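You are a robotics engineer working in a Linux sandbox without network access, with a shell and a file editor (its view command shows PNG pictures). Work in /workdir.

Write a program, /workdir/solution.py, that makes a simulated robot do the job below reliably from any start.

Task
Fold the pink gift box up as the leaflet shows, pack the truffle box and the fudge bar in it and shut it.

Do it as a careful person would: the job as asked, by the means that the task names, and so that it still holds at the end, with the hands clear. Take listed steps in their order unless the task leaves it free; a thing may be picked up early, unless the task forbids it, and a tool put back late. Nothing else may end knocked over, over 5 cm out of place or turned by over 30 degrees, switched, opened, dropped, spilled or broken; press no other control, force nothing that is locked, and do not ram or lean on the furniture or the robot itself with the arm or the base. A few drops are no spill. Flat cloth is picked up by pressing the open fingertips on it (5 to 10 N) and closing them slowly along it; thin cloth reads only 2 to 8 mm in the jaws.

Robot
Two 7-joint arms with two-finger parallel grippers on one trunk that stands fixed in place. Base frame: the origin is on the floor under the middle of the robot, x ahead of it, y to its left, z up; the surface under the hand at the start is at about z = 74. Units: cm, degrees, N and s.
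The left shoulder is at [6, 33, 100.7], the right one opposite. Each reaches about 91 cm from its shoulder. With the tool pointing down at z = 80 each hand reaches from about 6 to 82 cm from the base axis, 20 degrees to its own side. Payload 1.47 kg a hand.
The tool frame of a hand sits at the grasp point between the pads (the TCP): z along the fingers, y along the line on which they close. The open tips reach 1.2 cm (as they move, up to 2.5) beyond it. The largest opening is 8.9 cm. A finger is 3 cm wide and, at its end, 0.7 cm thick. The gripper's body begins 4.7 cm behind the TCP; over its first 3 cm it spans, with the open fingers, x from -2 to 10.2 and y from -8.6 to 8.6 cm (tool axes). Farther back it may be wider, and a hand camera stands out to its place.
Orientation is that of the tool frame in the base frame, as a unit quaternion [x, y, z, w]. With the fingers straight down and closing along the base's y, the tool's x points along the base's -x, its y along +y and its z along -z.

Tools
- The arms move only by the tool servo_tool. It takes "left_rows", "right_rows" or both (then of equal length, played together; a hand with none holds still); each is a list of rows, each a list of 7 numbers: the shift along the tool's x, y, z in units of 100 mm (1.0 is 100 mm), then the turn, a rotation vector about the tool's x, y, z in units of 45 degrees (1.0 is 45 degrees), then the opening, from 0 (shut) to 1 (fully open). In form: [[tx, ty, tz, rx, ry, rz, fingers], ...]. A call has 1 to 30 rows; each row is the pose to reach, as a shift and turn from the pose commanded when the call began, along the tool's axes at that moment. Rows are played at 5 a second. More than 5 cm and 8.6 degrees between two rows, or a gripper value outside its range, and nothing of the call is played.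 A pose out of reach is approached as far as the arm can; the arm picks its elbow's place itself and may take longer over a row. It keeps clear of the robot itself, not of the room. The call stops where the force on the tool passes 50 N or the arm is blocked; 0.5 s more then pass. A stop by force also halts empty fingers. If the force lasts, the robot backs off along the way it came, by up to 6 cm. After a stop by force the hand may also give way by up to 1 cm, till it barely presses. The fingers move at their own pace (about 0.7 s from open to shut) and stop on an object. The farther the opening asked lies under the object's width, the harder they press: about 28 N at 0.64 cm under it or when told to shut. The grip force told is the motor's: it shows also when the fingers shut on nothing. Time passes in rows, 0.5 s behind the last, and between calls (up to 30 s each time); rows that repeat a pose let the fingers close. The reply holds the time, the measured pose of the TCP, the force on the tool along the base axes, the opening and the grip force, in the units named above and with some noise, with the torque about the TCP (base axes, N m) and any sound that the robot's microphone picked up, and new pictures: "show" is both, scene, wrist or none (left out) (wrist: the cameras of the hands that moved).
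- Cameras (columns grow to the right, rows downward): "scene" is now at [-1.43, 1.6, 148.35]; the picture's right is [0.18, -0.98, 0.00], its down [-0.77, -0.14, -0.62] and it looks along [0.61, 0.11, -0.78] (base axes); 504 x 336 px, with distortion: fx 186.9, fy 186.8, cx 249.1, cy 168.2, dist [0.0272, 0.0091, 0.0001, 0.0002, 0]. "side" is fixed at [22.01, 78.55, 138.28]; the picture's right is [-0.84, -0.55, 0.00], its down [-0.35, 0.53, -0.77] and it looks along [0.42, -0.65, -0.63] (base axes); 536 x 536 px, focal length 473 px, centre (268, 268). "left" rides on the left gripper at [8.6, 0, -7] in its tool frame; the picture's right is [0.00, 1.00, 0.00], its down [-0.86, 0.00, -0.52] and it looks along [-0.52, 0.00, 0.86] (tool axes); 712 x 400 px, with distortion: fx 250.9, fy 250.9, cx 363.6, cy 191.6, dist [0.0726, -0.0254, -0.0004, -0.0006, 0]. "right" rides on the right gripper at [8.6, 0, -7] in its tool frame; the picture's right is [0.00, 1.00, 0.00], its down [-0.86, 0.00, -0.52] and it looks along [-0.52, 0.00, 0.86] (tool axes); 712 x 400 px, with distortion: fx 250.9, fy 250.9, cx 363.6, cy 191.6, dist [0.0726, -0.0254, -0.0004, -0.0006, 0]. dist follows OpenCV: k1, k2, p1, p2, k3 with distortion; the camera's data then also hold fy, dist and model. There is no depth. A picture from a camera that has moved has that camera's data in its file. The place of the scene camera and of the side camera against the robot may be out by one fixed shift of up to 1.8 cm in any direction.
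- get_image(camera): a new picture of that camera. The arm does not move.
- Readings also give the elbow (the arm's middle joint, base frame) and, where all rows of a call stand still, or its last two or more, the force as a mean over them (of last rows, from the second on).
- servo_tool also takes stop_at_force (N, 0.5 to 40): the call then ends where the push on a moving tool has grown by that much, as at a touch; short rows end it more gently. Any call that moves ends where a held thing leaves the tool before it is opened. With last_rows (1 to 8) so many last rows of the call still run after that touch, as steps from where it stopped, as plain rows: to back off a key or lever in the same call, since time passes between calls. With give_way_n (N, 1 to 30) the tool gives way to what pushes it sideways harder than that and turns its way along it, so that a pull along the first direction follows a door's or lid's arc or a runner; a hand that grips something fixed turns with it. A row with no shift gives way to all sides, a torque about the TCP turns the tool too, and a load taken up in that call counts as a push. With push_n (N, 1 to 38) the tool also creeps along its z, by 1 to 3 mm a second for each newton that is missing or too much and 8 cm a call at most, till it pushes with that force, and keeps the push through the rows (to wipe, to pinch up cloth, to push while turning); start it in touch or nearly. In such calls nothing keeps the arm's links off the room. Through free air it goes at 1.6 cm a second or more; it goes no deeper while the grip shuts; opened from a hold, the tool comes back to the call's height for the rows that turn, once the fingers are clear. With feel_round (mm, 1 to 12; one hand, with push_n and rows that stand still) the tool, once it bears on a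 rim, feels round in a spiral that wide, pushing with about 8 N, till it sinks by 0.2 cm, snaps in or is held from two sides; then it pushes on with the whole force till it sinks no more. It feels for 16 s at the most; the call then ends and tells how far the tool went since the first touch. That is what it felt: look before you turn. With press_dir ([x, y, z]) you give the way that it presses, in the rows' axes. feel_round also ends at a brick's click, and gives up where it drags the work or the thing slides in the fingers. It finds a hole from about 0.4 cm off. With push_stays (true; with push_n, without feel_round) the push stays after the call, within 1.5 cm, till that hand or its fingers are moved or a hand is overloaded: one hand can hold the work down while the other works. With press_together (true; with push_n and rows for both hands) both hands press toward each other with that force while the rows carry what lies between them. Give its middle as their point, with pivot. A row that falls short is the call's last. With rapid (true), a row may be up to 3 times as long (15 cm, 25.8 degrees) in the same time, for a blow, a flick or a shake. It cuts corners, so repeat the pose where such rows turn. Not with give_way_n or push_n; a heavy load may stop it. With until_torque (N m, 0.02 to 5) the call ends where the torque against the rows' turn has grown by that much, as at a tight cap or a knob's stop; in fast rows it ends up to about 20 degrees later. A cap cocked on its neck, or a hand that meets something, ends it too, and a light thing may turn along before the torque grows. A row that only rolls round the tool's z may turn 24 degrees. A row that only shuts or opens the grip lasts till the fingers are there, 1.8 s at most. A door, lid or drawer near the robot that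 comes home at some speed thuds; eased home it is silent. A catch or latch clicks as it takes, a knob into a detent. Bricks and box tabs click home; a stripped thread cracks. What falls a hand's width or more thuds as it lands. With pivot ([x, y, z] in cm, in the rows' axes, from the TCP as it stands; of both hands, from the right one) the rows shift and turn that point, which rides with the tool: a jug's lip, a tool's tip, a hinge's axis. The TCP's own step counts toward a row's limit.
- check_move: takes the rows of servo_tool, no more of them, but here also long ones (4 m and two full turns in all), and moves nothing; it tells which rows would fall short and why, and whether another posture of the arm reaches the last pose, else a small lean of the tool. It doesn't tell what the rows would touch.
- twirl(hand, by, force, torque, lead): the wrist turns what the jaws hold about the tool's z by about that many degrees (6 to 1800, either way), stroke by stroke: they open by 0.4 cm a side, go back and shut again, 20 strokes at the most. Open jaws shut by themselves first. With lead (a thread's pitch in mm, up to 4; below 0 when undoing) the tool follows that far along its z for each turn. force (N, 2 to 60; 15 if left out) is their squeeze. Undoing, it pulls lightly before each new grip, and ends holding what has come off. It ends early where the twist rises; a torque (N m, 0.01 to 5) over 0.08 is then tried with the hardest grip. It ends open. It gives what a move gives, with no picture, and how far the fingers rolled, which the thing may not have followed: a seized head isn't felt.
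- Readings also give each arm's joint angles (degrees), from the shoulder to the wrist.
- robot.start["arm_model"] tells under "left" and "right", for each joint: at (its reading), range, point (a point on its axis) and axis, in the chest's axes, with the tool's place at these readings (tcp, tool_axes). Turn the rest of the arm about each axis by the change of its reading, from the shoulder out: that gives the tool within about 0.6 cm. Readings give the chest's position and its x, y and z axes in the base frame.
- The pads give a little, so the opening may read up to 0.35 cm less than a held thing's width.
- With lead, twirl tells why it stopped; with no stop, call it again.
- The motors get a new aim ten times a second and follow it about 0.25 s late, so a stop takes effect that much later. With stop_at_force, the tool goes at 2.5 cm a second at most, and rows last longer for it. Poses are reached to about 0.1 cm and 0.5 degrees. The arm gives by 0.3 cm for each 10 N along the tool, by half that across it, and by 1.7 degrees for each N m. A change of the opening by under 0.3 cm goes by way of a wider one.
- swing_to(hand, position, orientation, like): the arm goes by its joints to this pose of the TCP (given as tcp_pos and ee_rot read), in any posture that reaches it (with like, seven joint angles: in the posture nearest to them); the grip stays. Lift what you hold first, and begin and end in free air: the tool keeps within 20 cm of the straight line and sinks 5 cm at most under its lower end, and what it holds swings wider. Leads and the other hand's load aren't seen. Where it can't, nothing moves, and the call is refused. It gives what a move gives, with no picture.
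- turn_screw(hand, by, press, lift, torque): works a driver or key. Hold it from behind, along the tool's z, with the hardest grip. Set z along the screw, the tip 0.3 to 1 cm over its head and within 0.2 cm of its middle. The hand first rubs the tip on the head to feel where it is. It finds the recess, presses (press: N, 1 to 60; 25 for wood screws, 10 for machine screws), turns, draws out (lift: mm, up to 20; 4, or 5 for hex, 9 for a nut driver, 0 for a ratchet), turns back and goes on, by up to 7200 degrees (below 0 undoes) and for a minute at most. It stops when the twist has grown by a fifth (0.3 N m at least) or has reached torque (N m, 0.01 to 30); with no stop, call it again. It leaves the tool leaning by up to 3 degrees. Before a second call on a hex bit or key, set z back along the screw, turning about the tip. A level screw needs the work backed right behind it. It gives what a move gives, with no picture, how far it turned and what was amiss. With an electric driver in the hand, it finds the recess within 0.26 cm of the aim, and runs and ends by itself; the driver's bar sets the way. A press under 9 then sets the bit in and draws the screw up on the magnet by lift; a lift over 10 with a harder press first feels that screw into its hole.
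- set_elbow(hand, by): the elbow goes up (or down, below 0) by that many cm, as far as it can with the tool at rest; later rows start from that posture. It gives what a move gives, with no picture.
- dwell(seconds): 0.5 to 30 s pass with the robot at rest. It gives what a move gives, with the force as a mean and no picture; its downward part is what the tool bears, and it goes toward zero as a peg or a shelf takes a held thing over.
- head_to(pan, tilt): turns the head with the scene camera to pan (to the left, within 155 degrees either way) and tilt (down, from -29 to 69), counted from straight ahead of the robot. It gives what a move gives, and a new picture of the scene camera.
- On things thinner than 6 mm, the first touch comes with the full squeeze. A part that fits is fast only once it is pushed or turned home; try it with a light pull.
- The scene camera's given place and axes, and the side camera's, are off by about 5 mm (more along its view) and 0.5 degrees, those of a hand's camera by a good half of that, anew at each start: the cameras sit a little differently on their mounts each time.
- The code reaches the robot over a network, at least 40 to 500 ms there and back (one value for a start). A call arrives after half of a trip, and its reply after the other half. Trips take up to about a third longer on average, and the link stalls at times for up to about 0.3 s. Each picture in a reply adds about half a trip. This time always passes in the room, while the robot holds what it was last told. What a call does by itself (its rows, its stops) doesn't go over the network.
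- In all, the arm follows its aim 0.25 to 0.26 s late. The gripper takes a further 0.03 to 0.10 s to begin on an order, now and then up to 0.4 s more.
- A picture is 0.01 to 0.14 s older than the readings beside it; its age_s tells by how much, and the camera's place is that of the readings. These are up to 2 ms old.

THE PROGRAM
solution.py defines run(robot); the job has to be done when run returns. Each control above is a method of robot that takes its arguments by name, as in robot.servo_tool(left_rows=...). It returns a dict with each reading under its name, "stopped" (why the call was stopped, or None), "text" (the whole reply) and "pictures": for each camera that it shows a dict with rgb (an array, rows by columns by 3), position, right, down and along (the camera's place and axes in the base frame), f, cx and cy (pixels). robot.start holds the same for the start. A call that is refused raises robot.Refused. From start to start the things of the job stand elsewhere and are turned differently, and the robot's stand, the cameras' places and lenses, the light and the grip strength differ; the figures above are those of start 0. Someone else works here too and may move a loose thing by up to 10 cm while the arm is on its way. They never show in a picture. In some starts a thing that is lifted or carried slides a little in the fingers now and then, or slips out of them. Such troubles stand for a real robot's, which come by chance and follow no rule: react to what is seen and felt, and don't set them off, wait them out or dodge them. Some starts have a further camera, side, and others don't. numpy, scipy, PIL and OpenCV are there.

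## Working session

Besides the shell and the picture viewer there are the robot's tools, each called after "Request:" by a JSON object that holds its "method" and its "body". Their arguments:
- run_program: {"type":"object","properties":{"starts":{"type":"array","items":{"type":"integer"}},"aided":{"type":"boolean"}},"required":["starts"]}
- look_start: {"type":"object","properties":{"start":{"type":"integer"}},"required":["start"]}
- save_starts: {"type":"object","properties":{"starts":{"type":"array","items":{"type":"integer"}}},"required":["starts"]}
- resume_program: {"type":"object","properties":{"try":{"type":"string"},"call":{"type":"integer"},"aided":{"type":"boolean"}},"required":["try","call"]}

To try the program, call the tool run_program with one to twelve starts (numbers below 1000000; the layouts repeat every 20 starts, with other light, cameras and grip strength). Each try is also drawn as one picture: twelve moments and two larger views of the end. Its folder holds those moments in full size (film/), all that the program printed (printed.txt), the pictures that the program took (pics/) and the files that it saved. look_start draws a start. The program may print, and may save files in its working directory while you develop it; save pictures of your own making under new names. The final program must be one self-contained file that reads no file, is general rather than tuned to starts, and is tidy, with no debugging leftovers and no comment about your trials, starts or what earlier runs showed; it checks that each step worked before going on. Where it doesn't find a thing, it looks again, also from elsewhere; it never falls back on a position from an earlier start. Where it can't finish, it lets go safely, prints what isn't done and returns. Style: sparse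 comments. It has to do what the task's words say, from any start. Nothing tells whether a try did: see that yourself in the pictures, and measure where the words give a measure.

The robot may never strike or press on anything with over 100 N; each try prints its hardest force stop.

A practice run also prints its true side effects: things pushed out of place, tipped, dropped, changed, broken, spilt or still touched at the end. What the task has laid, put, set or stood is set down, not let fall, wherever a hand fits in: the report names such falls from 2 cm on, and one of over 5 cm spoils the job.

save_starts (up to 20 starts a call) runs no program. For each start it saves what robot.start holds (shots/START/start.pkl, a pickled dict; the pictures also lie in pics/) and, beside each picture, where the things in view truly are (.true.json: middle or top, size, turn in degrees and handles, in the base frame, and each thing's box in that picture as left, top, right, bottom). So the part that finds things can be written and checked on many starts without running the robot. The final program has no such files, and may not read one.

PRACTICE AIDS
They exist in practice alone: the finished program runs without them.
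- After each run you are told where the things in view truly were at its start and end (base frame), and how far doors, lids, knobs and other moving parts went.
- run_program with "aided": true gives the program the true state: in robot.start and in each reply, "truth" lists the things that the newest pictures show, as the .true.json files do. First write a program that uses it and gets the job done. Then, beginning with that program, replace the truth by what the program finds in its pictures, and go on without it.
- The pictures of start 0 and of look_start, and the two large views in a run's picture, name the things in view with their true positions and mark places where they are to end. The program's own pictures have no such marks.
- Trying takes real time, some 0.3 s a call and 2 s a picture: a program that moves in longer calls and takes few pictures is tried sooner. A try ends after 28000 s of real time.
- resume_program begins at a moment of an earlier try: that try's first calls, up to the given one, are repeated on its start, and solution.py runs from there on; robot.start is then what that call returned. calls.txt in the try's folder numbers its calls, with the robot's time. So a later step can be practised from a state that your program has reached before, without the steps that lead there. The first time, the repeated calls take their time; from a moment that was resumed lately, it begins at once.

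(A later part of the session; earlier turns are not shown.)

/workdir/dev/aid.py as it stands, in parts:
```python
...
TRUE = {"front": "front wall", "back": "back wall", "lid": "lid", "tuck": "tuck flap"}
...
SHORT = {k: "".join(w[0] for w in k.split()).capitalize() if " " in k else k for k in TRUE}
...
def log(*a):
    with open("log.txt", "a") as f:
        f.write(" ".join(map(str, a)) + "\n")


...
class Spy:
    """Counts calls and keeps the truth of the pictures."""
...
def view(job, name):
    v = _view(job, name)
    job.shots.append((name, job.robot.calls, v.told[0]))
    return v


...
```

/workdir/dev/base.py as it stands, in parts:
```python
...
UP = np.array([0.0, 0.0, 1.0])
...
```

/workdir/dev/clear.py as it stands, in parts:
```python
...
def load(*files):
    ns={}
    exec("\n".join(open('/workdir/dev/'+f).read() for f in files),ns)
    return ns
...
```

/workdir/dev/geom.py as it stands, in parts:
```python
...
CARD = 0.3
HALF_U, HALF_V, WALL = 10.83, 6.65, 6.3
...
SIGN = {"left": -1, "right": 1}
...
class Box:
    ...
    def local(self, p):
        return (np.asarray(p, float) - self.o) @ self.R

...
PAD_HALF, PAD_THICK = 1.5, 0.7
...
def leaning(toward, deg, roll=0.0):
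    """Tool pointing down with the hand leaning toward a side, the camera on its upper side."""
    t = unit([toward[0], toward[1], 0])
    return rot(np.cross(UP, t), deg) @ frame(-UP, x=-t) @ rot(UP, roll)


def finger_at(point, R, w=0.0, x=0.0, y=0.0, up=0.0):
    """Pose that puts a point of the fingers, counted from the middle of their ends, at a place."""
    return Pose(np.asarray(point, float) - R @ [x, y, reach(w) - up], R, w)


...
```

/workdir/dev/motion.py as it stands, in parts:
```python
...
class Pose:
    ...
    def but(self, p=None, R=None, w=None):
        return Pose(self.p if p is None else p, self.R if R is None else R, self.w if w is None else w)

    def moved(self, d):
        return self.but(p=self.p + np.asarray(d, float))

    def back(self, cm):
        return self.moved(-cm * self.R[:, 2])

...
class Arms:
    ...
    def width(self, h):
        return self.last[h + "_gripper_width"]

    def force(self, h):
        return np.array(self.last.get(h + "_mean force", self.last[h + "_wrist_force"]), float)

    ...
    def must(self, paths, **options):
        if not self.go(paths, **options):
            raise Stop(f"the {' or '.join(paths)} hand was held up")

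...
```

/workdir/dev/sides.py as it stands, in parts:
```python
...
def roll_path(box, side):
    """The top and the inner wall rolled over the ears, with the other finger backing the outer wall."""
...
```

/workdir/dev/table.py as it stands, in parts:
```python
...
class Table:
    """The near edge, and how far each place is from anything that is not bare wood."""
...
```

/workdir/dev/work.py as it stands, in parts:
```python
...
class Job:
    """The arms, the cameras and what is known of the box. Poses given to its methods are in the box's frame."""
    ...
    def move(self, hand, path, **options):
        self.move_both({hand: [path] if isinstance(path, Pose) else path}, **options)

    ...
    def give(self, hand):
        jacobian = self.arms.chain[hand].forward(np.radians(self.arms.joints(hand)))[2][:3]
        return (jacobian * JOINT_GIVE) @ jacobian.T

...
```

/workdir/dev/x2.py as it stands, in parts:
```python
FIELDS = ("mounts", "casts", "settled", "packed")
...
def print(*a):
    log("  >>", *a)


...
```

```bash
cd /workdir/dev; cat t7.py clear.py pic.py; ls /workdir; ls /workdir/*run* | tail -20
```

```text
from clear import *
ns=load('base.py','kin.py','motion.py','geom.py','eyes.py','table.py','work.py','walls.py','sides.py'); globals().update(ns)
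def path(box,h,a0,l0,l1,roll):
    crease=box.crease("right back ear",(EAR_U,HALF_V+h)); out=[]
    for a in steps(a0,140,12):
        swing=np.radians(np.interp(a,[40,130],[0,40]))
        out.append((a,pushing(crease,a,4.4,leaning([np.cos(swing),-np.sin(swing)],np.interp(a,[40,130],[l0,l1]),np.interp(a,[20,70],[roll,0])))))
    return out
for back in (56,68):
  for h,a0,l0,l1,roll in ((4.0,-26,45,42,25),(4.0,-26,45,42,-25),(4.2,-24,42,42,-30),(4.2,-24,42,42,30)):
    b=Box(0,0,0,0,dict(front=88,back=back,**{'right front ear':-32})); worst={}; low=99; lowb=99
    P=path(b,h,a0,l0,l1,roll); P=[(a0,P[0][1].back(k).moved(k/4*UP)) for k in (8,6,4,2)]+P
    for a,q in P:
        c=clearance(ns,b.folded(**{'right back ear':max(a,0)}),q)
        for (p,n),v in c.items():
            if p.startswith('pad') and n=='right back ear' and a>a0: continue
            if n=='table' and p=='body': lowb=min(lowb,v)
            worst[n]=min(worst.get(n,(99,)),(round(v,1),p,round(a)))
    print(back,h,a0,l0,l1,roll,'body %.1f'%lowb,{k:v for k,v in worst.items() if v[0]<1.5})
"""offline: hand vs panels clearance, and IK along paths"""
import pickle,sys
def load(*files):
    ns={}
    exec("\n".join(open('/workdir/dev/'+f).read() for f in files),ns)
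    return ns
import numpy as np, cv2
def boxpts(x,y,z,step=0.45):
    ax=[np.linspace(a,b,max(2,int(abs(b-a)/step)+2)) for a,b in (x,y,z)]
    g=np.stack(np.meshgrid(*ax,indexing='ij'),-1)
    m=np.zeros(g.shape[:3],bool); m[[0,-1]]=True; m[:,[0,-1]]=True; m[:,:,[0,-1]]=True
    return g[m]
def hand_parts(w):
    r=float(np.interp(w,[0,2,4,6,7.5,8.9],[2.55,2.53,2.42,2.1,1.75,1.25]))
    P={}
    Y=np.interp(w,[0,4.5,8.9],[5.2,7.3,8.7]); Z=np.interp(w,[0,4.5,8.9],[-3.8,-5.2,-7])
    for s,n in ((1,'+'),(-1,'-')):
        P['pad'+n]=np.r_[boxpts((-1.55,1.55),(w/2,w/2+.7),(r-4.2,r)),boxpts((-1.1,1.1),(w/2+.7,w/2+1.35),(r-4.2,r-1))]*[1,s,1]
        line=[(w/2+1.35,r-4.2),(w/2+2.0,r-5.2),(Y,Z),(Y,Z-1.2),(5.2,-8.5)]; inner=[(w/2+.2,r-4.2),(max(w/2-2,.3),-4.7)]
        L=np.concatenate([np.linspace(a,b,7) for l in (line,inner) for a,b in zip(l,l[1:])])
        P['link'+n]=np.array([(x,s*y,z) for x in (-1.4,0,1.4) for y,z in L])
    P['body']=np.r_[boxpts((-2.6,2.6),(-5.2,5.2),(-9,-4.7),.9),boxpts((-3.6,3.6),(-5.2,5.2),(-15.5,-9),1.2),boxpts((-5.8,-3.4),(-2,2),(-12.2,-8.3),1)]
    P['cam']=np.r_[boxpts((7.4,11),(-1.4,1.4),(-10,-6.7),.8),np.linspace((3.7,0,-12),(8,0,-9.5),6)]
    a=np.linspace(0,6.28,16)
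    P['wrist']=np.array([(rr*np.cos(t),rr*np.sin(t),z) for z,rr in ((-16,4),(-19,4),(-22,5),(-26,5.5),(-30,5.5)) for t in a])
    return P
def poly_dist(pts,poly):
    poly=np.array(poly,float); a=poly; b=np.roll(poly,-1,0); d=b-a
    t=np.clip(((pts[:,None]-a)*d).sum(-1)/(d*d).sum(-1),0,1)
    dist=np.linalg.norm(pts[:,None]-a-t[...,None]*d,axis=-1).min(1)
    y=pts[:,1:2]; cross=((a[:,1]>y)!=(b[:,1]>y))&(pts[:,0:1]<a[:,0]+(y-a[:,1])*d[:,0]/np.where(d[:,1]==0,1e-9,d[:,1]))
    return np.where(cross.sum(1)%2==1,-dist,dist)
def clearance(ns,box,pose,skip=()):
    out={}
    for part,P in hand_parts(pose.w).items():
        W=pose.p+P@pose.R.T
        out[part,'table']=W[:,2].min()
        for name,(_,_,_,shape) in ns['PANELS'].items():
            if name in skip: continue
            R,t=box.placing(name); q=(W-t)@R
            dz=np.abs(q[:,2]-.15)-.15
            near=dz<2
            if not near.any(): continue
            d=poly_dist(q[near,:2],shape)
            out[part,name]=np.hypot(np.maximum(d,0),np.maximum(dz[near],0)).min()
    return out
def report(ns,items,limit=0.8,skip=()):
    """items: (tag, box, pose)"""
    for tag,box,pose in items:
        c=clearance(ns,box,pose,skip)
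        print(tag,'w%.1f'%pose.w,' '.join('%s/%s:%.1f'%(a,''.join(x[0] for x in b.split()) if ' ' in b else b,v) for (a,b),v in sorted(c.items(),key=lambda k:k[1]) if v<limit))
START=pickle.load(open('/workdir/shots/7/start.pkl','rb'))
def ik(ns,hand,box,path):
    ch=ns['Chain'](START,hand); q,m,c=ch.posture(box.pose(path[0])); Q=[q];M=[m]
    for p in path[1:]:
        q,m,c=ch.solve(box.pose(p),q,15); Q.append(q);M.append(m)
    Q=np.degrees(Q)
    return 'miss %.1f  lo %s hi %s'%(max(M),np.round(Q.min(0)).astype(int).tolist(),np.round(Q.max(0)).astype(int).tolist())
def between(a,b):
    from scipy.spatial import cKDTree
    A,B=[p.p+np.concatenate(list(hand_parts(p.w).values()))@p.R.T for p in (a,b)]
    return cKDTree(A).query(B)[0].min()
def sweep(ns,tag,box,poses,hand=None,other=None):
    dense=[a.towards(c,s) for a,c in zip(poses,poses[1:]) for s in np.linspace(0,1,6)]
    print(tag,[ (lambda m:'%.1f %s'%(m[1],'/'.join(m[0])))(min((min(clearance(ns,box,q).items(),key=lambda k:k[1]) for q in dense[6*i:6*i+6]),key=lambda k:k[1])) for i in range(len(poses)-1)])
    if other: print('   between %.1f'%min(between(q,other) for q in dense))
    if hand: print('  ',ik(ns,hand,box,dense))
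import sys,glob,re
from tools import *
def pictures(tag):
    run=sorted(glob.glob('/workdir/runs/%s*'%tag))[-1]
    calls=[(int(l.split()[0]),float(l.split()[1])) for l in open(run+'/calls.txt') if l.split()[0].isdigit() and ('get_image' in l or 'head_to' in l)]
    fs=sorted(glob.glob(run+'/pics/*.png'),key=lambda f:int(os.path.basename(f).split('_')[0]))
    return [(t,n,f) for (n,t),f in zip(calls[::-1],fs[::-1])][::-1]
if __name__=='__main__':
    P=pictures(sys.argv[1]); ims=[]
    for spec in sys.argv[3:]:
        t,cam,*crop=spec.split(':')
        tt,n,f=min([p for p in P if p[2].endswith(cam+'.png')],key=lambda p:abs(p[0]-float(t)))
        im=cv2.imread(f)[:,:,::-1]
        if crop:
            x0,y0,x1,y1=map(int,crop[0].split(',')); im=im[y0:y1,x0:x1]
        print(os.path.basename(f),tt,'call',n); ims.append(im)
    save('a.png',montage(ims,2),float(sys.argv[2]))
backup
dev
geom.py
pics
runs
shots
solution.py
start0
summ.py
032_start7
033_start7
034_start7
035_start7
036_start7
037_start7
038_start7
039_start0
039_start1
039_start2
039_start3
039_start4
039_start5
039_start6
039_start7
039_start8
039_start9
040_start7
041_start7
042_start7
```

```bash
cd /workdir/dev; ./lg 1 200; tail -45 ../runs/042_start7/trace.txt | cut -c1-170; ls old; nproc
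```

```text
== 042_start7/
resumed at 98 step 3 mismatch 0.34
#3 folding the ears in @98 t=173 real=0 {} (51,14,-0)
  approach 306/392 w4 [101 t=176]  | err -0.02 0.18 -0.1 
   swing right [17, -4, -1, 136, 70, 57, -121] 
  bring 451/538 w5 [111 t=197] back=61 | err -0.05 -0.06 0.2 
  approach 338/401 w3 [114 t=200]  | err 0.02 -0.05 0.2 
  fold_ears 206/290 w3 [121 t=216] Rbe=71 | err 0.02 0.10 -0.1 
   swing right [17, -4, -1, 136, 70, 57, -121] 
  fold_ears 208/301 w3 [128 t=233] Rfe=94 | err 0.07 0.03 -0.0 Rfe+7
  approach 286/355 w2 [133 t=240] front=83 Rfe=88 | err -0.09 -0.09 0.3 
  fold_ears 193/256 w3 [140 t=256] Lbe=73 | err -0.19 -0.03 0.3 
  fold_ears 192/266 w4 [145 t=270] Lfe=94 | err -0.24 -0.08 0.2 Lfe+7
#4 folding the side walls up @147 t=276 real=238 {'ser': 216, 'get': 11, 'swi': 5} (49,21,-89)
  approach 298/385 w5 [150 t=278] front=83 | err -0.15 -0.08 0.2 Lfe+6
  raise_sides 22/27 w6? 257/575 w5 [156 t=285]  | err -0.18 -0.08 0.1 Lfe+6
  raise_sides 170/245 w7 [162 t=300] Lo=46 | err -0.22 -0.07 0.2 Lfe+6
  approach 281/363 w4 [168 t=310] Lfe=87 | err -0.02 -0.07 0.4 
  raise_sides 22/27 w1? 356/603 w5 [174 t=318]  | err 0.16 -0.03 0.3 
   swing right [18, -5, -1, 137, 71, 56, -121] 
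  raise_sides 167/246 w2 [182 t=335] Ro=46 | err 0.02 0.02 0.1 
#5 rolling the right wall in @185 t=345 real=408 {'ser': 359, 'get': 23, 'swi': 10} (49,20,-88)
  approach 317/466 w10 [188 t=347]  | err 0.04 0.00 0.2 
  roll_side 203/303 w17 [196 t=365] Lo=39 Ro=91 moved [-0.0, -0.3] -0.4 | err 0.02 0.06 0.5 Lbe-11
   ! [198] stopped in row 8 (right hand): the held thing left the tool
  pinch [1.68, 1.68, 0.97, 3.48]
  roll_side 221/364 w10 [207 t=384] front=84 Lbe=83 Rt=56 Ri=66 moved [-0.2, -0.5] -0.4 | err 0.02 -0.06 0.5 Rt-13 Ri-43
   swing right [19, -6, -2, 138, 71, 56, -121] 
  >> rolling the right wall in: it did not work
  attempt 657/944 w5 [221 t=409] front=82 back=69 Lbe=72 Ro=49 Rt=51 Ri=62 moved [-0.4, -0.3] 5.6 | err -0.01 -0.02 0.1 Rt+5 Rfe+4 Rbe+16
  approach 209/403 w17 [224 t=417] Rt=45 Ri=57 | err 0.10 0.03 -0.0 Rfe+4
  roll_side 186/332 w9 [232 t=437] back=85 lid=9 Rt=47 Ri=55 moved [0.2, -0.5] 1.0 | err 0.03 0.07 0.2 Lbe-7 Rt+5 Ri-7 Rbe+8
  >> rolling the right wall in: the right wall did not come up
   swing right [19, -7, -2, 139, 71, 55, -121] 
FAILED rolling the right wall in 237
193 361.0 servo play<set<roll_side [('l', 10, 0.3, [0.25, 2.24, 0.96]), ('r', 0, 0.01, [-0.08, -1.31, 0.33])]
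194 365.4 servo play<roll_side [('l', 0, 0.3, [0.3, 0.85, 3.34]), ('r', 19, 0.01, [-0.17, -2.0, 0.65])]
195 365.4 get_i view<see<see<roll_side [('l', 0, 0, None), ('r', 0, 0, None)]
196 365.4 get_i view<see<see<roll_side [('l', 0, 0, None), ('r', 0, 0, None)]
197 370.2 servo play<roll_side [('l', 0, 0.31, [0.57, 1.71, 3.62]), ('r', 11, 4.82, [-1.43, -3.91, 5.02])]
198 372.8 servo play<roll_side [('l', 0, 0.31, [0.06, 2.56, 3.88]), ('r', 8, 3.5, [-0.27, -3.5, 4.66])]
199 373.6 servo play<roll_side [('l', 0, 0.31, [0.4, -0.2, 1.3]), ('r', 1, 3.53, [0.3, -0.5, 2.1])]
200 375.7 servo play<roll_side [('l', 0, 0.31, [-0.58, 0.91, 0.16]), ('r', 5, 2.03, [0.98, -0.15, 2.54])]
201 377.1 servo play<roll_side [('l', 0, 0.31, [-1.25, -1.13, 0.87]), ('r', 4, 1.74, [1.56, 1.72, 1.6])]
202 378.5 servo play<pinch_side<pinch_side<roll_side [('l', 0, 0.31, [-1.49, -1.45, 1.13]), ('r', 4, 1.68, [1.79, 1.4, 0.45])]
203 379.9 servo play<pinch_side<pinch_side<roll_side [('l', 0, 0.31, [-1.37, -0.93, 0.89]), ('r', 4, 1.68, [1.85, 1.02, 0.47])]
204 381.5 servo play<pinch_side<pinch_side<roll_side [('l', 0, 0.31, [-0.92, 0.57, 1.03]), ('r', 4, 0.97, [1.08, -0.59, -0.61])]
205 383.5 servo play<pinch_side<pinch_side<roll_side [('l', 0, 0.31, [-0.9, 0.8, 0.0]), ('r', 6, 3.48, [0.6, -0.3, 0.5])]
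206 383.5 get_i view<see<see<roll_side [('l', 0, 0, None), ('r', 0, 0, None)]
207 383.5 get_i view<see<see<roll_side [('l', 0, 0, None), ('r', 0, 0, None)]
208 392.3 servo play<seat_tabs<roll_side [('l', 0, 0.31, [0.7, -0.1, 0.2]), ('r', 5, 0.0, [0.9, -0.4, -0.1])]
209 393.7 servo play<seat_tabs<roll_side [('l', 0, 0.31, [-0.04, 0.22, -0.04]), ('r', 4, 0.0, [-0.9, 0.68, 6.3])]
210 395.1 servo play<seat_tabs<roll_side [('l', 0, 0.31, [0.05, 0.07, -0.01]), ('r', 4, 0.0, [-1.77, 0.27, 8.62])]
211 396.5 servo play<seat_tabs<roll_side [('l', 0, 0.31, [0.06, 0.0, -0.21]), ('r', 4, 0.0, [-2.28, 0.32, 10.8])]
212 397.9 servo play<seat_tabs<roll_side [('l', 0, 0.31, [-0.18, 0.27, -0.2]), ('r', 4, 0.0, [-1.55, 0.59, 13.53])]
213 399.2 servo play<seat_tabs<roll_side [('l', 0, 0.31, [-0.1, -0.1, 0.0]), ('r', 3, 0.0, [0.0, 0.4, -0.3])]
214 401.5 servo play<park<roll_side [('l', 0, 0.31, [-0.3, -0.1, 0.4]), ('r', 8, 8.87, [-0.1, 0.6, -0.5])]
215 404.3 swing swing<swing<park<roll_side [('l', 0, 0.31, [0.1, 1.2, 0.5]), ('r', 0, 8.87, [0.1, 0.2, 0.7])]
216 405.3 servo play<swing<park<roll_side [('l', 0, 0.31, [-0.27, 0.44, 0.34]), ('r', 2, 8.87, [0.13, 0.02, 0.04])]
217 406.9 servo play<leave<roll_side [('l', 3, 4.49, [0.09, 0.15, -0.1]), ('r', 0, 8.87, [-0.11, -0.21, -0.12])]
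218 409.2 servo play<park<leave<roll_side [('l', 8, 8.87, [0.1, 0.3, 0.1]), ('r', 0, 8.87, [0.7, -0.3, 0.0])]
219 409.2 get_i view<see<see [('l', 0, 0, None), ('r', 0, 0, None)]
220 409.2 get_i view<see<see [('l', 0, 0, None), ('r', 0, 0, None)]
221 409.2 get_i view<see<see [('l', 0, 0, None), ('r', 0, 0, None)]
222 417.1 servo play<hover<approach<take<roll_side [('l', 6, 6.99, [0.3, -0.5, 0.0]), ('r', 0, 8.87, [0.9, -0.6, 0.6])]
223 417.1 get_i view<see<see<approach<take<roll_side [('l', 0, 0, None), ('r', 0, 0, None)]
224 417.1 get_i view<see<see<approach<take<roll_side [('l', 0, 0, None), ('r', 0, 0, None)]
225 421.1 servo play<take<roll_side [('l', 9, 0.28, [0.13, -0.27, -0.09]), ('r', 0, 8.87, [0.19, -0.12, -0.06])]
226 422.9 servo play<set<take<roll_side [('l', 6, 0.34, [0.95, 1.37, 3.8]), ('r', 0, 8.87, [-0.11, -0.18, -0.17])]
227 424.3 servo play<hover<roll_side [('l', 0, 0.34, [2.0, 0.9, 3.7]), ('r', 4, 0.0, [-0.5, -0.4, -0.6])]
228 429.5 servo play<roll_side [('l', 0, 0.34, [-1.73, 0.67, 5.63]), ('r', 23, 0.0, [-0.09, 1.17, 7.12])]
229 432.1 servo play<set<roll_side [('l', 10, 0.34, [0.37, -0.52, 6.56]), ('r', 0, 0.0, [-0.26, -0.49, -0.18])]
230 436.8 servo play<roll_side [('l', 0, 0.34, [0.26, -0.34, 6.26]), ('r', 20, 0.0, [0.19, 0.44, -0.02])]
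231 436.8 get_i view<see<see<roll_side [('l', 0, 0, None), ('r', 0, 0, None)]
232 436.8 get_i view<see<see<roll_side [('l', 0, 0, None), ('r', 0, 0, None)]
233 441.1 servo play<draw_back [('l', 3, 2.28, [0.14, -0.06, 0.16]), ('r', 3, 2.0, [-0.03, -0.03, -0.06])]
234 443.5 servo play<park<draw_back [('l', 9, 8.88, [-0.2, 0.9, 0.1]), ('r', 0, 2.0, [0.3, 0.5, 0.8])]
235 446.0 servo play<park<draw_back [('l', 0, 8.83, [0.8, -0.1, -0.2]), ('r', 9, 8.87, [0.2, 0.2, 0.0])]
236 449.7 swing swing<swing<park<draw_back [('l', 0, 8.83, [-0.7, 0.1, 0.2]), ('r', 0, 8.87, [0.5, 0.1, 0.3])]
237 450.7 servo play<swing<park<draw_back [('l', 0, 8.83, [-0.3, 0.23, -0.05]), ('r', 2, 8.87, [0.13, -0.08, 0.04])]
aid.py
base.py
box.py
clear.py
e1.py
e10.py
e11.py
e12.py
e13.py
e14.py
e15.py
e2.py
e3.py
e4.py
e5.py
e6.py
e7.py
e8.py
e9.py
eyes.py
geom.py
hold.py
kin.py
lid.py
motion.py
pack.py
pic.py
sides.py
t1.py
t2.py
t3.py
t4.py
table.py
tools.py
vt.py
walls.py
work.py
2
```

```bash
cd /workdir/dev; cat > x3.py <<'EOF'


def special(robot, folder, step, see_call):
    s = [s for s in pickle.load(open(f"/workdir/runs/{folder}/states.pkl", "rb")) if s["step"] == step][0]
    rec = [r for r in pickle.load(open(f"/workdir/runs/{folder}/sees.pkl", "rb")) if r["call"] == see_call][0]
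    spy = Spy(robot, 0)
    spy.start = {**spy.start, **s["model"]}
    job = Job(spy)
    for f in FIELDS:
        setattr(job, f, s[f])
    job.box = Box(*rec["got"][0], rec["got"][1], rec["got"][2])
    job.table = Table.__new__(Table)
    vars(job.table).update(s["table"], chains=job.arms.chain)
    job.step = step
    return job


def tell(job, side, tag):
    f, w, p = job.arms.force(side), job.arms.width(side), job.box.local(job.arms.pose(side).p)
    ff = job.arms.last[side + "_finger_force"]
    job.view(side)
    T = job.robot.T
    a = {k: T["pink gift box " + v]["now"] for k, v in TRUE.items() if "pink gift box " + v in T and (k.startswith(side) or k in ("front", "back")) and "wing" not in k}
    log(tag, "w%.2f g%.0f" % (w, ff), "F", np.round(job.box.R.T @ f, 1), "p", np.round(p, 2), "clicks", job.arms.clicks, " ".join("%s=%.1f" % (SHORT[k], v) for k, v in a.items()))
EOF
cat > x4.py <<'EOF'


def run(robot):
    job = special(robot, "042_start7", 5, 196)
    side = "right"
    pose = roll_path(job.box, side)[1][-1]
    job.arms.aim[side] = job.box.pose(pose)
    job.arms.aim["left"] = job.arms.aim["left"].but(w=0)
    log(pose.p, pose.w)
    tell(job, side, "start")
    for w, z in ((2.0, 0.8), (0, 0.8), (1.5, 0.8), (0, 0.8), (0.55, 0.8), (0.55, 0.3), (0.55, -0.2), (0.55, -0.7), (0.55, -1.2), (1.6, -1.2), (3.5, 0)):
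        job.move(side, [pose.but(w=w).moved(z * UP)] * 4)
        tell(job, side, "%.2f %.1f" % (w, z))
EOF
./mk 99 "x3.py x4.py"
```

```text
(no output)
```

Request:
{"method": "resume_program", "body": {"try": "042_start7", "call": 201, "aided": true}}

```text
start 7: the program ran to its end; ended at 397 s after 23 calls; force stops 0; side effects: gift lid is still touched; gift left dust is still touched; gift right inner is still touched; picture: runs/043_start7/film.png
truly, at the start (base frame, cm): pink gift box middle [48.2, 17.1, 74.1], turned -87.0 degrees; truffle box middle [61.8, -11.3, 76.1], turned 131.0 degrees; pink gift box inside top [48.6, 17.2, 74.3], turned -87.0 degrees; fudge bar middle [54.0, -19.0, 76.1], turned 138.0 degrees; pink gift box left front ear middle [37.7, 30.0, 74.1], turned to -0.0 degrees (shut 90.0, open 0.0); pink gift box left outer wall middle [47.4, 31.1, 74.1], turned to 0.0 degrees (shut 90.0, open 0.0); pink gift box right inner wall middle [49.5, -3.7, 74.1], turned to 0.0 degrees (shut 90.0, open 0.0); pink gift box left wall top middle [47.2, 34.6, 74.1], turned to 0.0 degrees (shut 90.0, open 0.0); marble slab middle [57.9, -15.2, 74.6], turned 135.0 degrees; pink gift box front wall middle [38.4, 16.6, 74.1], turned to 0.0 degrees (shut 90.0, open 0.0); pink gift box left inner wall middle [47.0, 38.0, 74.1], turned to 0.0 degrees (shut 90.0, open 0.0); pink gift box right wall top middle [49.3, -0.3, 74.1], turned to 0.0 degrees (shut 90.0, open 0.0); pink gift box left back ear middle [57.1, 31.2, 74.1], turned to 0.0 degrees (shut 90.0, open 0.0); pink gift box right front ear middle [39.4, 3.1, 74.1], turned to -0.0 degrees (shut 90.0, open 0.0); pink gift box right outer wall middle [49.0, 3.2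, 74.1], turned to 0.0 degrees (shut 90.0, open 0.0); pink gift box back wall middle [58.0, 17.7, 74.1], turned to -0.0 degrees (shut 90.0, open 0.0)
truly, at the end (base frame, cm): pink gift box middle [48.2, 20.5, 74.2], turned -88.0 degrees; truffle box middle [61.0, -12.6, 76.1], turned 141.0 degrees; pink gift box inside top [48.6, 20.5, 74.3], turned -88.0 degrees; fudge bar middle [54.0, -19.0, 76.1], turned 138.0 degrees; pink gift box right wall top middle [48.6, 9.8, 80.6], turned to 70.0 degrees (shut 90.0, open 0.0); pink gift box left lid wing middle [54.5, 32.8, 87.1], turned to 0.4 degrees (shut 90.0, open 0.0); pink gift box right inner wall middle [48.5, 11.5, 77.9], turned to 86.4 degrees (shut 90.0, open 0.0); pink gift box right outer wall middle [48.6, 9.6, 77.3], turned to 88.4 degrees (shut 90.0, open 0.0); pink gift box right front ear middle [44.6, 9.9, 77.5], turned to 89.3 degrees (shut 90.0, open 0.0); pink gift box right back ear middle [52.4, 10.1, 77.3], turned to 89.4 degrees (shut 90.0, open 0.0); pink gift box right lid wing middle [55.2, 8.7, 87.1], turned to 0.1 degrees (shut 90.0, open 0.0); pink gift box lid middle [54.9, 20.7, 86.9], turned to 5.4 degrees (shut 90.0, open 0.0); pink gift box front wall middle [41.2, 20.3, 77.3], turned to 83.5 degrees (shut 90.0, open 0.0); pink gift box left back ear middle [51.7, 31.5, 77.3], turned to 82.6 degrees (shut 90.0, open 0.0); pink gift box tuck flap middle [54.4, 20.7, 96.2], turned to 0.8 degrees (shut 90.0, open 0.0); pink gift box left inner wall middle [47.7, 39.2, 80.4], turned to 1.2 degrees (shut 90.0, open 0.0)
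truly, parts that move: pink gift box left front ear turns from 90 (shut) to 0 (open) degrees: -0 at the start, -32 to 165.8 on the way, 87 at the end; pink gift box left outer wall turns from 90 (shut) to 0 (open) degrees: 0 at the start, 0 to 90.1 on the way, 43.2 at the end; pink gift box right inner wall turns from 90 (shut) to 0 (open) degrees: 0 at the start, 0 to 100.2 on the way, 86.4 at the end; pink gift box left wall top turns from 90 (shut) to 0 (open) degrees: 0 at the start, -0.2 to 7.2 on the way, 1.2 at the end; pink gift box front wall turns from 90 (shut) to 0 (open) degrees: 0 at the start, 0 to 91.1 on the way, 83.5 at the end; pink gift box left inner wall turns from 90 (shut) to 0 (open) degrees: 0 at the start, 0 to 6.5 on the way, 1.2 at the end; pink gift box right wall top turns from 90 (shut) to 0 (open) degrees: 0 at the start, 0 to 89.4 on the way, 70 at the end; pink gift box left back ear turns from 90 (shut) to 0 (open) degrees: 0 at the start, -1.2 to 137.6 on the way, 82.6 at the end
```

```bash
cd /workdir/dev; ./lg 1 200
```

```text
== 043_start7/
[10.24 -1.83  5.88] 0.889764784980537
start w1.74 g19 F [-1.8  1.6  1.6] p [10.06 -1.75  5.91] clicks 0 front=84.2 back=86.9 Ro=89.2 Rt=82.2 Ri=85.0 Rfe=89.5 Rbe=89.5
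2.00 0.8 w2.03 g1 F [-1.2  0.3 -0.8] p [10.16 -1.82  6.56] clicks 0 front=84.0 back=86.5 Ro=88.7 Rt=82.0 Ri=79.0 Rfe=89.4 Rbe=89.5
0.00 0.8 w1.55 g23 F [ 1.2 -0.  -0.1] p [10.2 -1.8  6.6] clicks 0 front=83.9 Ro=90.0 Rt=76.2 Ri=93.2 Rfe=90.3 Rbe=89.6
1.50 0.8 w1.61 g3 F [0.9 0.3 0.3] p [10.19 -1.82  6.61] clicks 0 front=83.9 Ro=89.1 Rt=79.8 Ri=87.3 Rfe=89.7 Rbe=89.5
0.00 0.8 w1.41 g28 F [1.2 0.2 1. ] p [10.19 -1.79  6.63] clicks 0 front=83.8 Ro=90.4 Rt=73.5 Ri=97.2 Rfe=91.0 Rbe=90.0
0.55 0.8 w1.41 g27 F [1.4 0.4 1.9] p [10.19 -1.8   6.63] clicks 0 front=83.7 Ro=90.4 Rt=73.2 Ri=97.6 Rfe=91.0 Rbe=90.0
0.55 0.3 w1.35 g28 F [ 3.3 -1.1  8.7] p [10.18 -1.79  6.63] clicks 0 front=83.7 Ro=90.4 Rt=72.9 Ri=98.2 Rfe=91.0 Rbe=90.0
0.55 -0.2 w1.35 g27 F [ 4.3 -3.5 16.8] p [10.19 -1.79  6.63] clicks 0 front=83.7 Ro=90.4 Rt=72.3 Ri=99.2 Rfe=91.0 Rbe=90.0
0.55 -0.7 w1.35 g26 F [ 5.7 -5.5 22.9] p [10.19 -1.79  6.62] clicks 0 front=83.7 Ro=90.4 Rt=72.0 Ri=99.8 Rfe=91.0 Rbe=90.0
0.55 -1.2 w1.30 g26 F [ 7.3 -6.4 30.3] p [10.19 -1.8   6.62] clicks 0 front=83.7 Ro=90.4 Rt=71.8 Ri=100.2 Rfe=91.0 Rbe=90.0
1.60 -1.2 w1.60 g1 F [-1.1  0.4  0.9] p [10.29 -1.85  6.65] clicks 0 front=83.5 Ro=89.0 Rt=70.1 Ri=97.8 Rfe=89.4 Rbe=89.5
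3.50 0.0 w3.53 g0 F [-0.9  0.1  0.6] p [10.22 -1.75  5.82] clicks 0 front=83.5 Ro=88.4 Rt=70.0 Ri=86.4 Rfe=89.3 Rbe=89.4
```

```bash
cd /workdir/dev; python3 - <<'EOF'
import pickle
for r in pickle.load(open('/workdir/runs/042_start7/sees.pkl','rb')):
    if r['call'] in (196,207): print(r['call'],{k:v for k,v in r['true'][2].items() if 'right' in k or k in('front','back')})
EOF
cat > x4.py <<'EOF'


def run(robot):
    job = special(robot, "042_start7", 5, 196)
    side = "right"
    pose = roll_path(job.box, side)[1][-1]
    job.arms.aim[side] = job.box.pose(pose)
    job.arms.aim["left"] = job.arms.aim["left"].but(w=0)
    for w, z in ((2.2, 0), (2.2, -0.5), (2.2, -1.0), (0, -1.0), (1.3, -1.0), (0, -1.0), (0.6, -1.0), (0.6, -1.4), (0.6, -1.8), (1.3, -1.8), (1.3, -1.8), (1.3, -1), (3.5, 0)):
        job.move(side, [pose.but(w=w).moved(z * UP)] * 4)
        if w == 1.3 and z == -1.8:
            log(job.arms.last["text"][-900:])
        tell(job, side, "%.2f %.1f" % (w, z))
EOF
./mk 99 "x3.py x4.py"
```

```text
196 {'right outer': 90.4, 'right top': 7.2, 'right inner': 5.7, 'right front ear': 90.0, 'right back ear': 90.0, 'right wing': 0.1}
207 {'front': 83.6, 'right outer': 89.9, 'right top': 69.4, 'right inner': 109.3, 'right front ear': 89.6, 'right back ear': 89.6, 'right wing': 0.1}
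```

Request:
{"method": "resume_program", "body": {"try": "042_start7", "call": 201, "aided": true}}

```text
start 7: the program ran to its end; ended at 399 s after 26 calls; force stops 0; side effects: gift lid is still touched; gift left dust is still touched; picture: runs/044_start7/film.png
truly, at the start (base frame, cm): pink gift box middle [48.2, 17.1, 74.1], turned -87.0 degrees; truffle box middle [61.8, -11.3, 76.1], turned 131.0 degrees; pink gift box inside top [48.6, 17.2, 74.3], turned -87.0 degrees; fudge bar middle [54.0, -19.0, 76.1], turned 138.0 degrees; pink gift box left front ear middle [37.7, 30.0, 74.1], turned to -0.0 degrees (shut 90.0, open 0.0); pink gift box left outer wall middle [47.4, 31.1, 74.1], turned to 0.0 degrees (shut 90.0, open 0.0); pink gift box right inner wall middle [49.5, -3.7, 74.1], turned to 0.0 degrees (shut 90.0, open 0.0); pink gift box left wall top middle [47.2, 34.6, 74.1], turned to 0.0 degrees (shut 90.0, open 0.0); marble slab middle [57.9, -15.2, 74.6], turned 135.0 degrees; pink gift box front wall middle [38.4, 16.6, 74.1], turned to 0.0 degrees (shut 90.0, open 0.0); pink gift box left inner wall middle [47.0, 38.0, 74.1], turned to 0.0 degrees (shut 90.0, open 0.0); pink gift box right wall top middle [49.3, -0.3, 74.1], turned to 0.0 degrees (shut 90.0, open 0.0); pink gift box left back ear middle [57.1, 31.2, 74.1], turned to 0.0 degrees (shut 90.0, open 0.0); pink gift box right front ear middle [39.4, 3.1, 74.1], turned to -0.0 degrees (shut 90.0, open 0.0); pink gift box right outer wall middle [49.0, 3.2, 74.1], turned to 0.0 degrees (shut 90.0, open 0.0); pink gift box back wall middle [58.0, 17.7, 74.1], turned to -0.0 degrees (shut 90.0, open 0.0)
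truly, at the end (base frame, cm): pink gift box middle [48.1, 20.6, 74.2], turned -89.0 degrees; truffle box middle [61.0, -12.6, 76.1], turned 141.0 degrees; pink gift box inside top [48.5, 20.6, 74.3], turned -89.0 degrees; fudge bar middle [54.0, -19.0, 76.1], turned 138.0 degrees; pink gift box right wall top middle [48.4, 10.1, 80.6], turned to 72.9 degrees (shut 90.0, open 0.0); pink gift box left lid wing middle [54.5, 32.8, 87.1], turned to 0.8 degrees (shut 90.0, open 0.0); pink gift box right inner wall middle [48.4, 10.4, 77.5], turned to 106.2 degrees (shut 90.0, open 0.0); pink gift box right outer wall middle [48.4, 9.7, 77.3], turned to 89.8 degrees (shut 90.0, open 0.0); pink gift box right back ear middle [52.2, 10.2, 77.3], turned to 89.6 degrees (shut 90.0, open 0.0); pink gift box right lid wing middle [55.0, 8.7, 87.1], turned to 0.1 degrees (shut 90.0, open 0.0); pink gift box lid middle [54.8, 20.7, 86.9], turned to 5.4 degrees (shut 90.0, open 0.0); pink gift box front wall middle [41.2, 20.4, 77.3], turned to 83.8 degrees (shut 90.0, open 0.0); pink gift box left back ear middle [51.7, 31.5, 77.3], turned to 82.5 degrees (shut 90.0, open 0.0); pink gift box tuck flap middle [54.3, 20.7, 96.2], turned to 0.8 degrees (shut 90.0, open 0.0); pink gift box left inner wall middle [47.7, 39.3, 80.4], turned to 1.2 degrees (shut 90.0, open 0.0); pink gift box back wall middle [54.9, 20.7, 77.3], turned to 87.3 degrees (shut 90.0, open 0.0)
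truly, parts that move: pink gift box left front ear turns from 90 (shut) to 0 (open) degrees: -0 at the start, -0 to -0 on the way, -0 at the end; pink gift box left outer wall turns from 90 (shut) to 0 (open) degrees: 0 at the start, 0 to 0 on the way, 0 at the end; pink gift box right inner wall turns from 90 (shut) to 0 (open) degrees: 0 at the start, 0 to 110.6 on the way, 106.2 at the end; pink gift box left wall top turns from 90 (shut) to 0 (open) degrees: 0 at the start, 0 to 0 on the way, 0 at the end; pink gift box front wall turns from 90 (shut) to 0 (open) degrees: 0 at the start, 0 to 84.2 on the way, 83.8 at the end; pink gift box left inner wall turns from 90 (shut) to 0 (open) degrees: 0 at the start, 0 to 1.2 on the way, 1.2 at the end; pink gift box right wall top turns from 90 (shut) to 0 (open) degrees: 0 at the start, 0 to 84.1 on the way, 72.9 at the end; pink gift box left back ear turns from 90 (shut) to 0 (open) degrees: 0 at the start, 0 to 82.5 on the way, 82.5 at the end
```

```bash
cd /workdir/dev; ./lg 1 200 | grep -v "^left_\|^right_j\|^chest\|^head\|elbow\|rot"
```

```text
== 044_start7/
2.20 0.0 w2.20 g1 F [-1.9  0.9  0.4] p [10.11 -1.79  5.87] clicks 0 front=84.1 back=86.6 Ro=88.8 Rt=83.0 Ri=81.0 Rbe=89.5
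2.20 -0.5 w2.20 g1 F [-1.7  0.4  1.3] p [10.12 -1.83  5.45] clicks 0 front=84.1 back=86.6 Ro=88.9 Rt=83.9 Ri=82.2 Rbe=89.5
2.20 -1.0 w2.20 g1 F [-2.7  0.3  2.3] p [10.09 -1.82  4.96] clicks 0 front=84.2 back=86.6 Ro=89.0 Rt=84.1 Ri=82.4 Rbe=89.5
0.00 -1.0 w0.92 g28 F [-0.3  1.   3.3] p [10.31 -1.76  5.02] clicks 0 front=83.6 back=86.8 Ro=90.0 Rt=69.4 Ri=110.6 Rbe=89.6
1.30 -1.0 w1.31 g0 F [0.4 0.3 0.2] p [10.2  -1.79  4.91] clicks 0 front=83.7 back=86.8 Ro=89.9 Rt=69.4 Ri=109.3 Rbe=89.6
0.00 -1.0 w0.88 g28 F [2.1 0.  0. ] p [10.29 -1.79  4.91] clicks 0 front=83.6 back=87.0 Ro=90.1 Rt=69.8 Ri=110.2 Rbe=89.7
0.60 -1.0 w0.88 g9 F [ 3.1 -0.2  0.3] p [10.27 -1.79  4.91] clicks 0 front=83.7 back=87.0 Ro=90.2 Rt=69.9 Ri=110.2 Rbe=89.8
0.60 -1.4 w0.88 g10 F [ 3.1 -1.5  6.3] p [10.27 -1.8   4.91] clicks 0 front=83.7 back=87.1 Ro=90.2 Rt=69.9 Ri=110.1 Rbe=89.8
0.60 -1.8 w0.96 g10 F [ 4.4 -2.  11.6] p [10.25 -1.78  4.85] clicks 0 front=83.7 back=87.1 Ro=90.3 Rt=72.3 Ri=107.8 Rbe=89.9
t: 394.1
right_tcp_pos: [46.77, 10.12, 78.83]
right_wrist_force: [0.5, 0.3, -0.2]
right_mean force: [-0.14, -0.08, 0.26]
right_moment: [-0.01, -0.02, 0.0]
right_gripper_width: 1.29
right_finger_force: 0.0
right joints allow a turn about the tool's z of: [290.0, -100.0]
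1.30 -1.8 w1.29 g0 F [ 0.1 -0.1  0.3] p [10.29 -1.87  4.83] clicks 0 front=83.8 back=87.3 Ro=89.8 Rt=72.9 Ri=106.2 Rbe=89.6
t: 395.7
right_tcp_pos: [46.77, 10.13, 78.83]
right_wrist_force: [0.2, 1.5, -0.4]
right_mean force: [-0.08, 0.11, 0.1]
right_moment: [0.01, -0.01, 0.01]
right_gripper_width: 1.29
right_finger_force: 0.1
right joints allow a turn about the tool's z of: [290.0, -100.0]
1.30 -1.8 w1.29 g0 F [-0.1 -0.1  0.1] p [10.28 -1.87  4.83] clicks 0 front=83.8 back=87.3 Ro=89.8 Rt=72.9 Ri=106.2 Rbe=89.6
1.30 -1.0 w1.29 g1 F [0.3 0.2 0. ] p [10.19 -1.74  4.82] clicks 0 front=83.8 back=87.3 Ro=89.8 Rt=72.9 Ri=106.2 Rbe=89.6
3.50 0.0 w3.47 g0 F [-0.  -0.2  0.1] p [10.26 -1.84  5.84] clicks 0 front=83.8 back=87.3 Ro=89.8 Rt=72.9 Ri=106.2 Rbe=89.6
```

```bash
cd /workdir/dev; cat > x4.py <<'EOF'


def run(robot):
    job = special(robot, "042_start7", 5, 196)
    side = "right"
    pose = roll_path(job.box, side)[1][-1]
    job.arms.aim[side] = job.box.pose(pose)
    job.arms.aim["left"] = job.arms.aim["left"].but(w=0)
    for w, z in ((2.2, 0), (2.2, -0.8), (0, -0.8), (0.45, -0.8)):
        job.move(side, [pose.but(w=w).moved(z * UP)] * 4)
    tell(job, side, "%.2f %.1f" % (w, z))
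    rest = job.arms.aim[side]
    for f in (10, 16, 22, 28, 34):
        job.arms.must({side: [rest.moved(-job.give(side) @ (f * UP))] * 4})
        tell(job, side, "f%d %s" % (f, np.round(job.give(side) @ (f * UP), 1)))
        if job.arms.clicks:
            break
    job.arms.must({side: [rest] * 3})
    tell(job, side, "rest")
    job.move(side, [pose.but(w=3.5)] * 3 + [pose.but(w=3.5).back(8)] * 2)
    tell(job, side, "off")
    if job.arms.clicks < 2:
        q = finger_at([10.3 * SIGN[side], -0.8, WALL + CARD], leaning([0, -1], 35), x=-PAD_HALF)
        job.move(side, [q.moved(2 * UP)] * 3 + [q.moved(0.5 * UP)])
        for depth in (0.0, 0.2, 0.45, 0.7, 0.95):
            job.move(side, [q.moved(-depth * UP)] * 4)
            tell(job, side, "top %.2f" % depth)
        job.move(side, [q, q.moved(0.5 * UP), q.moved(2 * UP)])
        tell(job, side, "off")
EOF
./mk 99 "x3.py x4.py"
```

```text
(no output)
```

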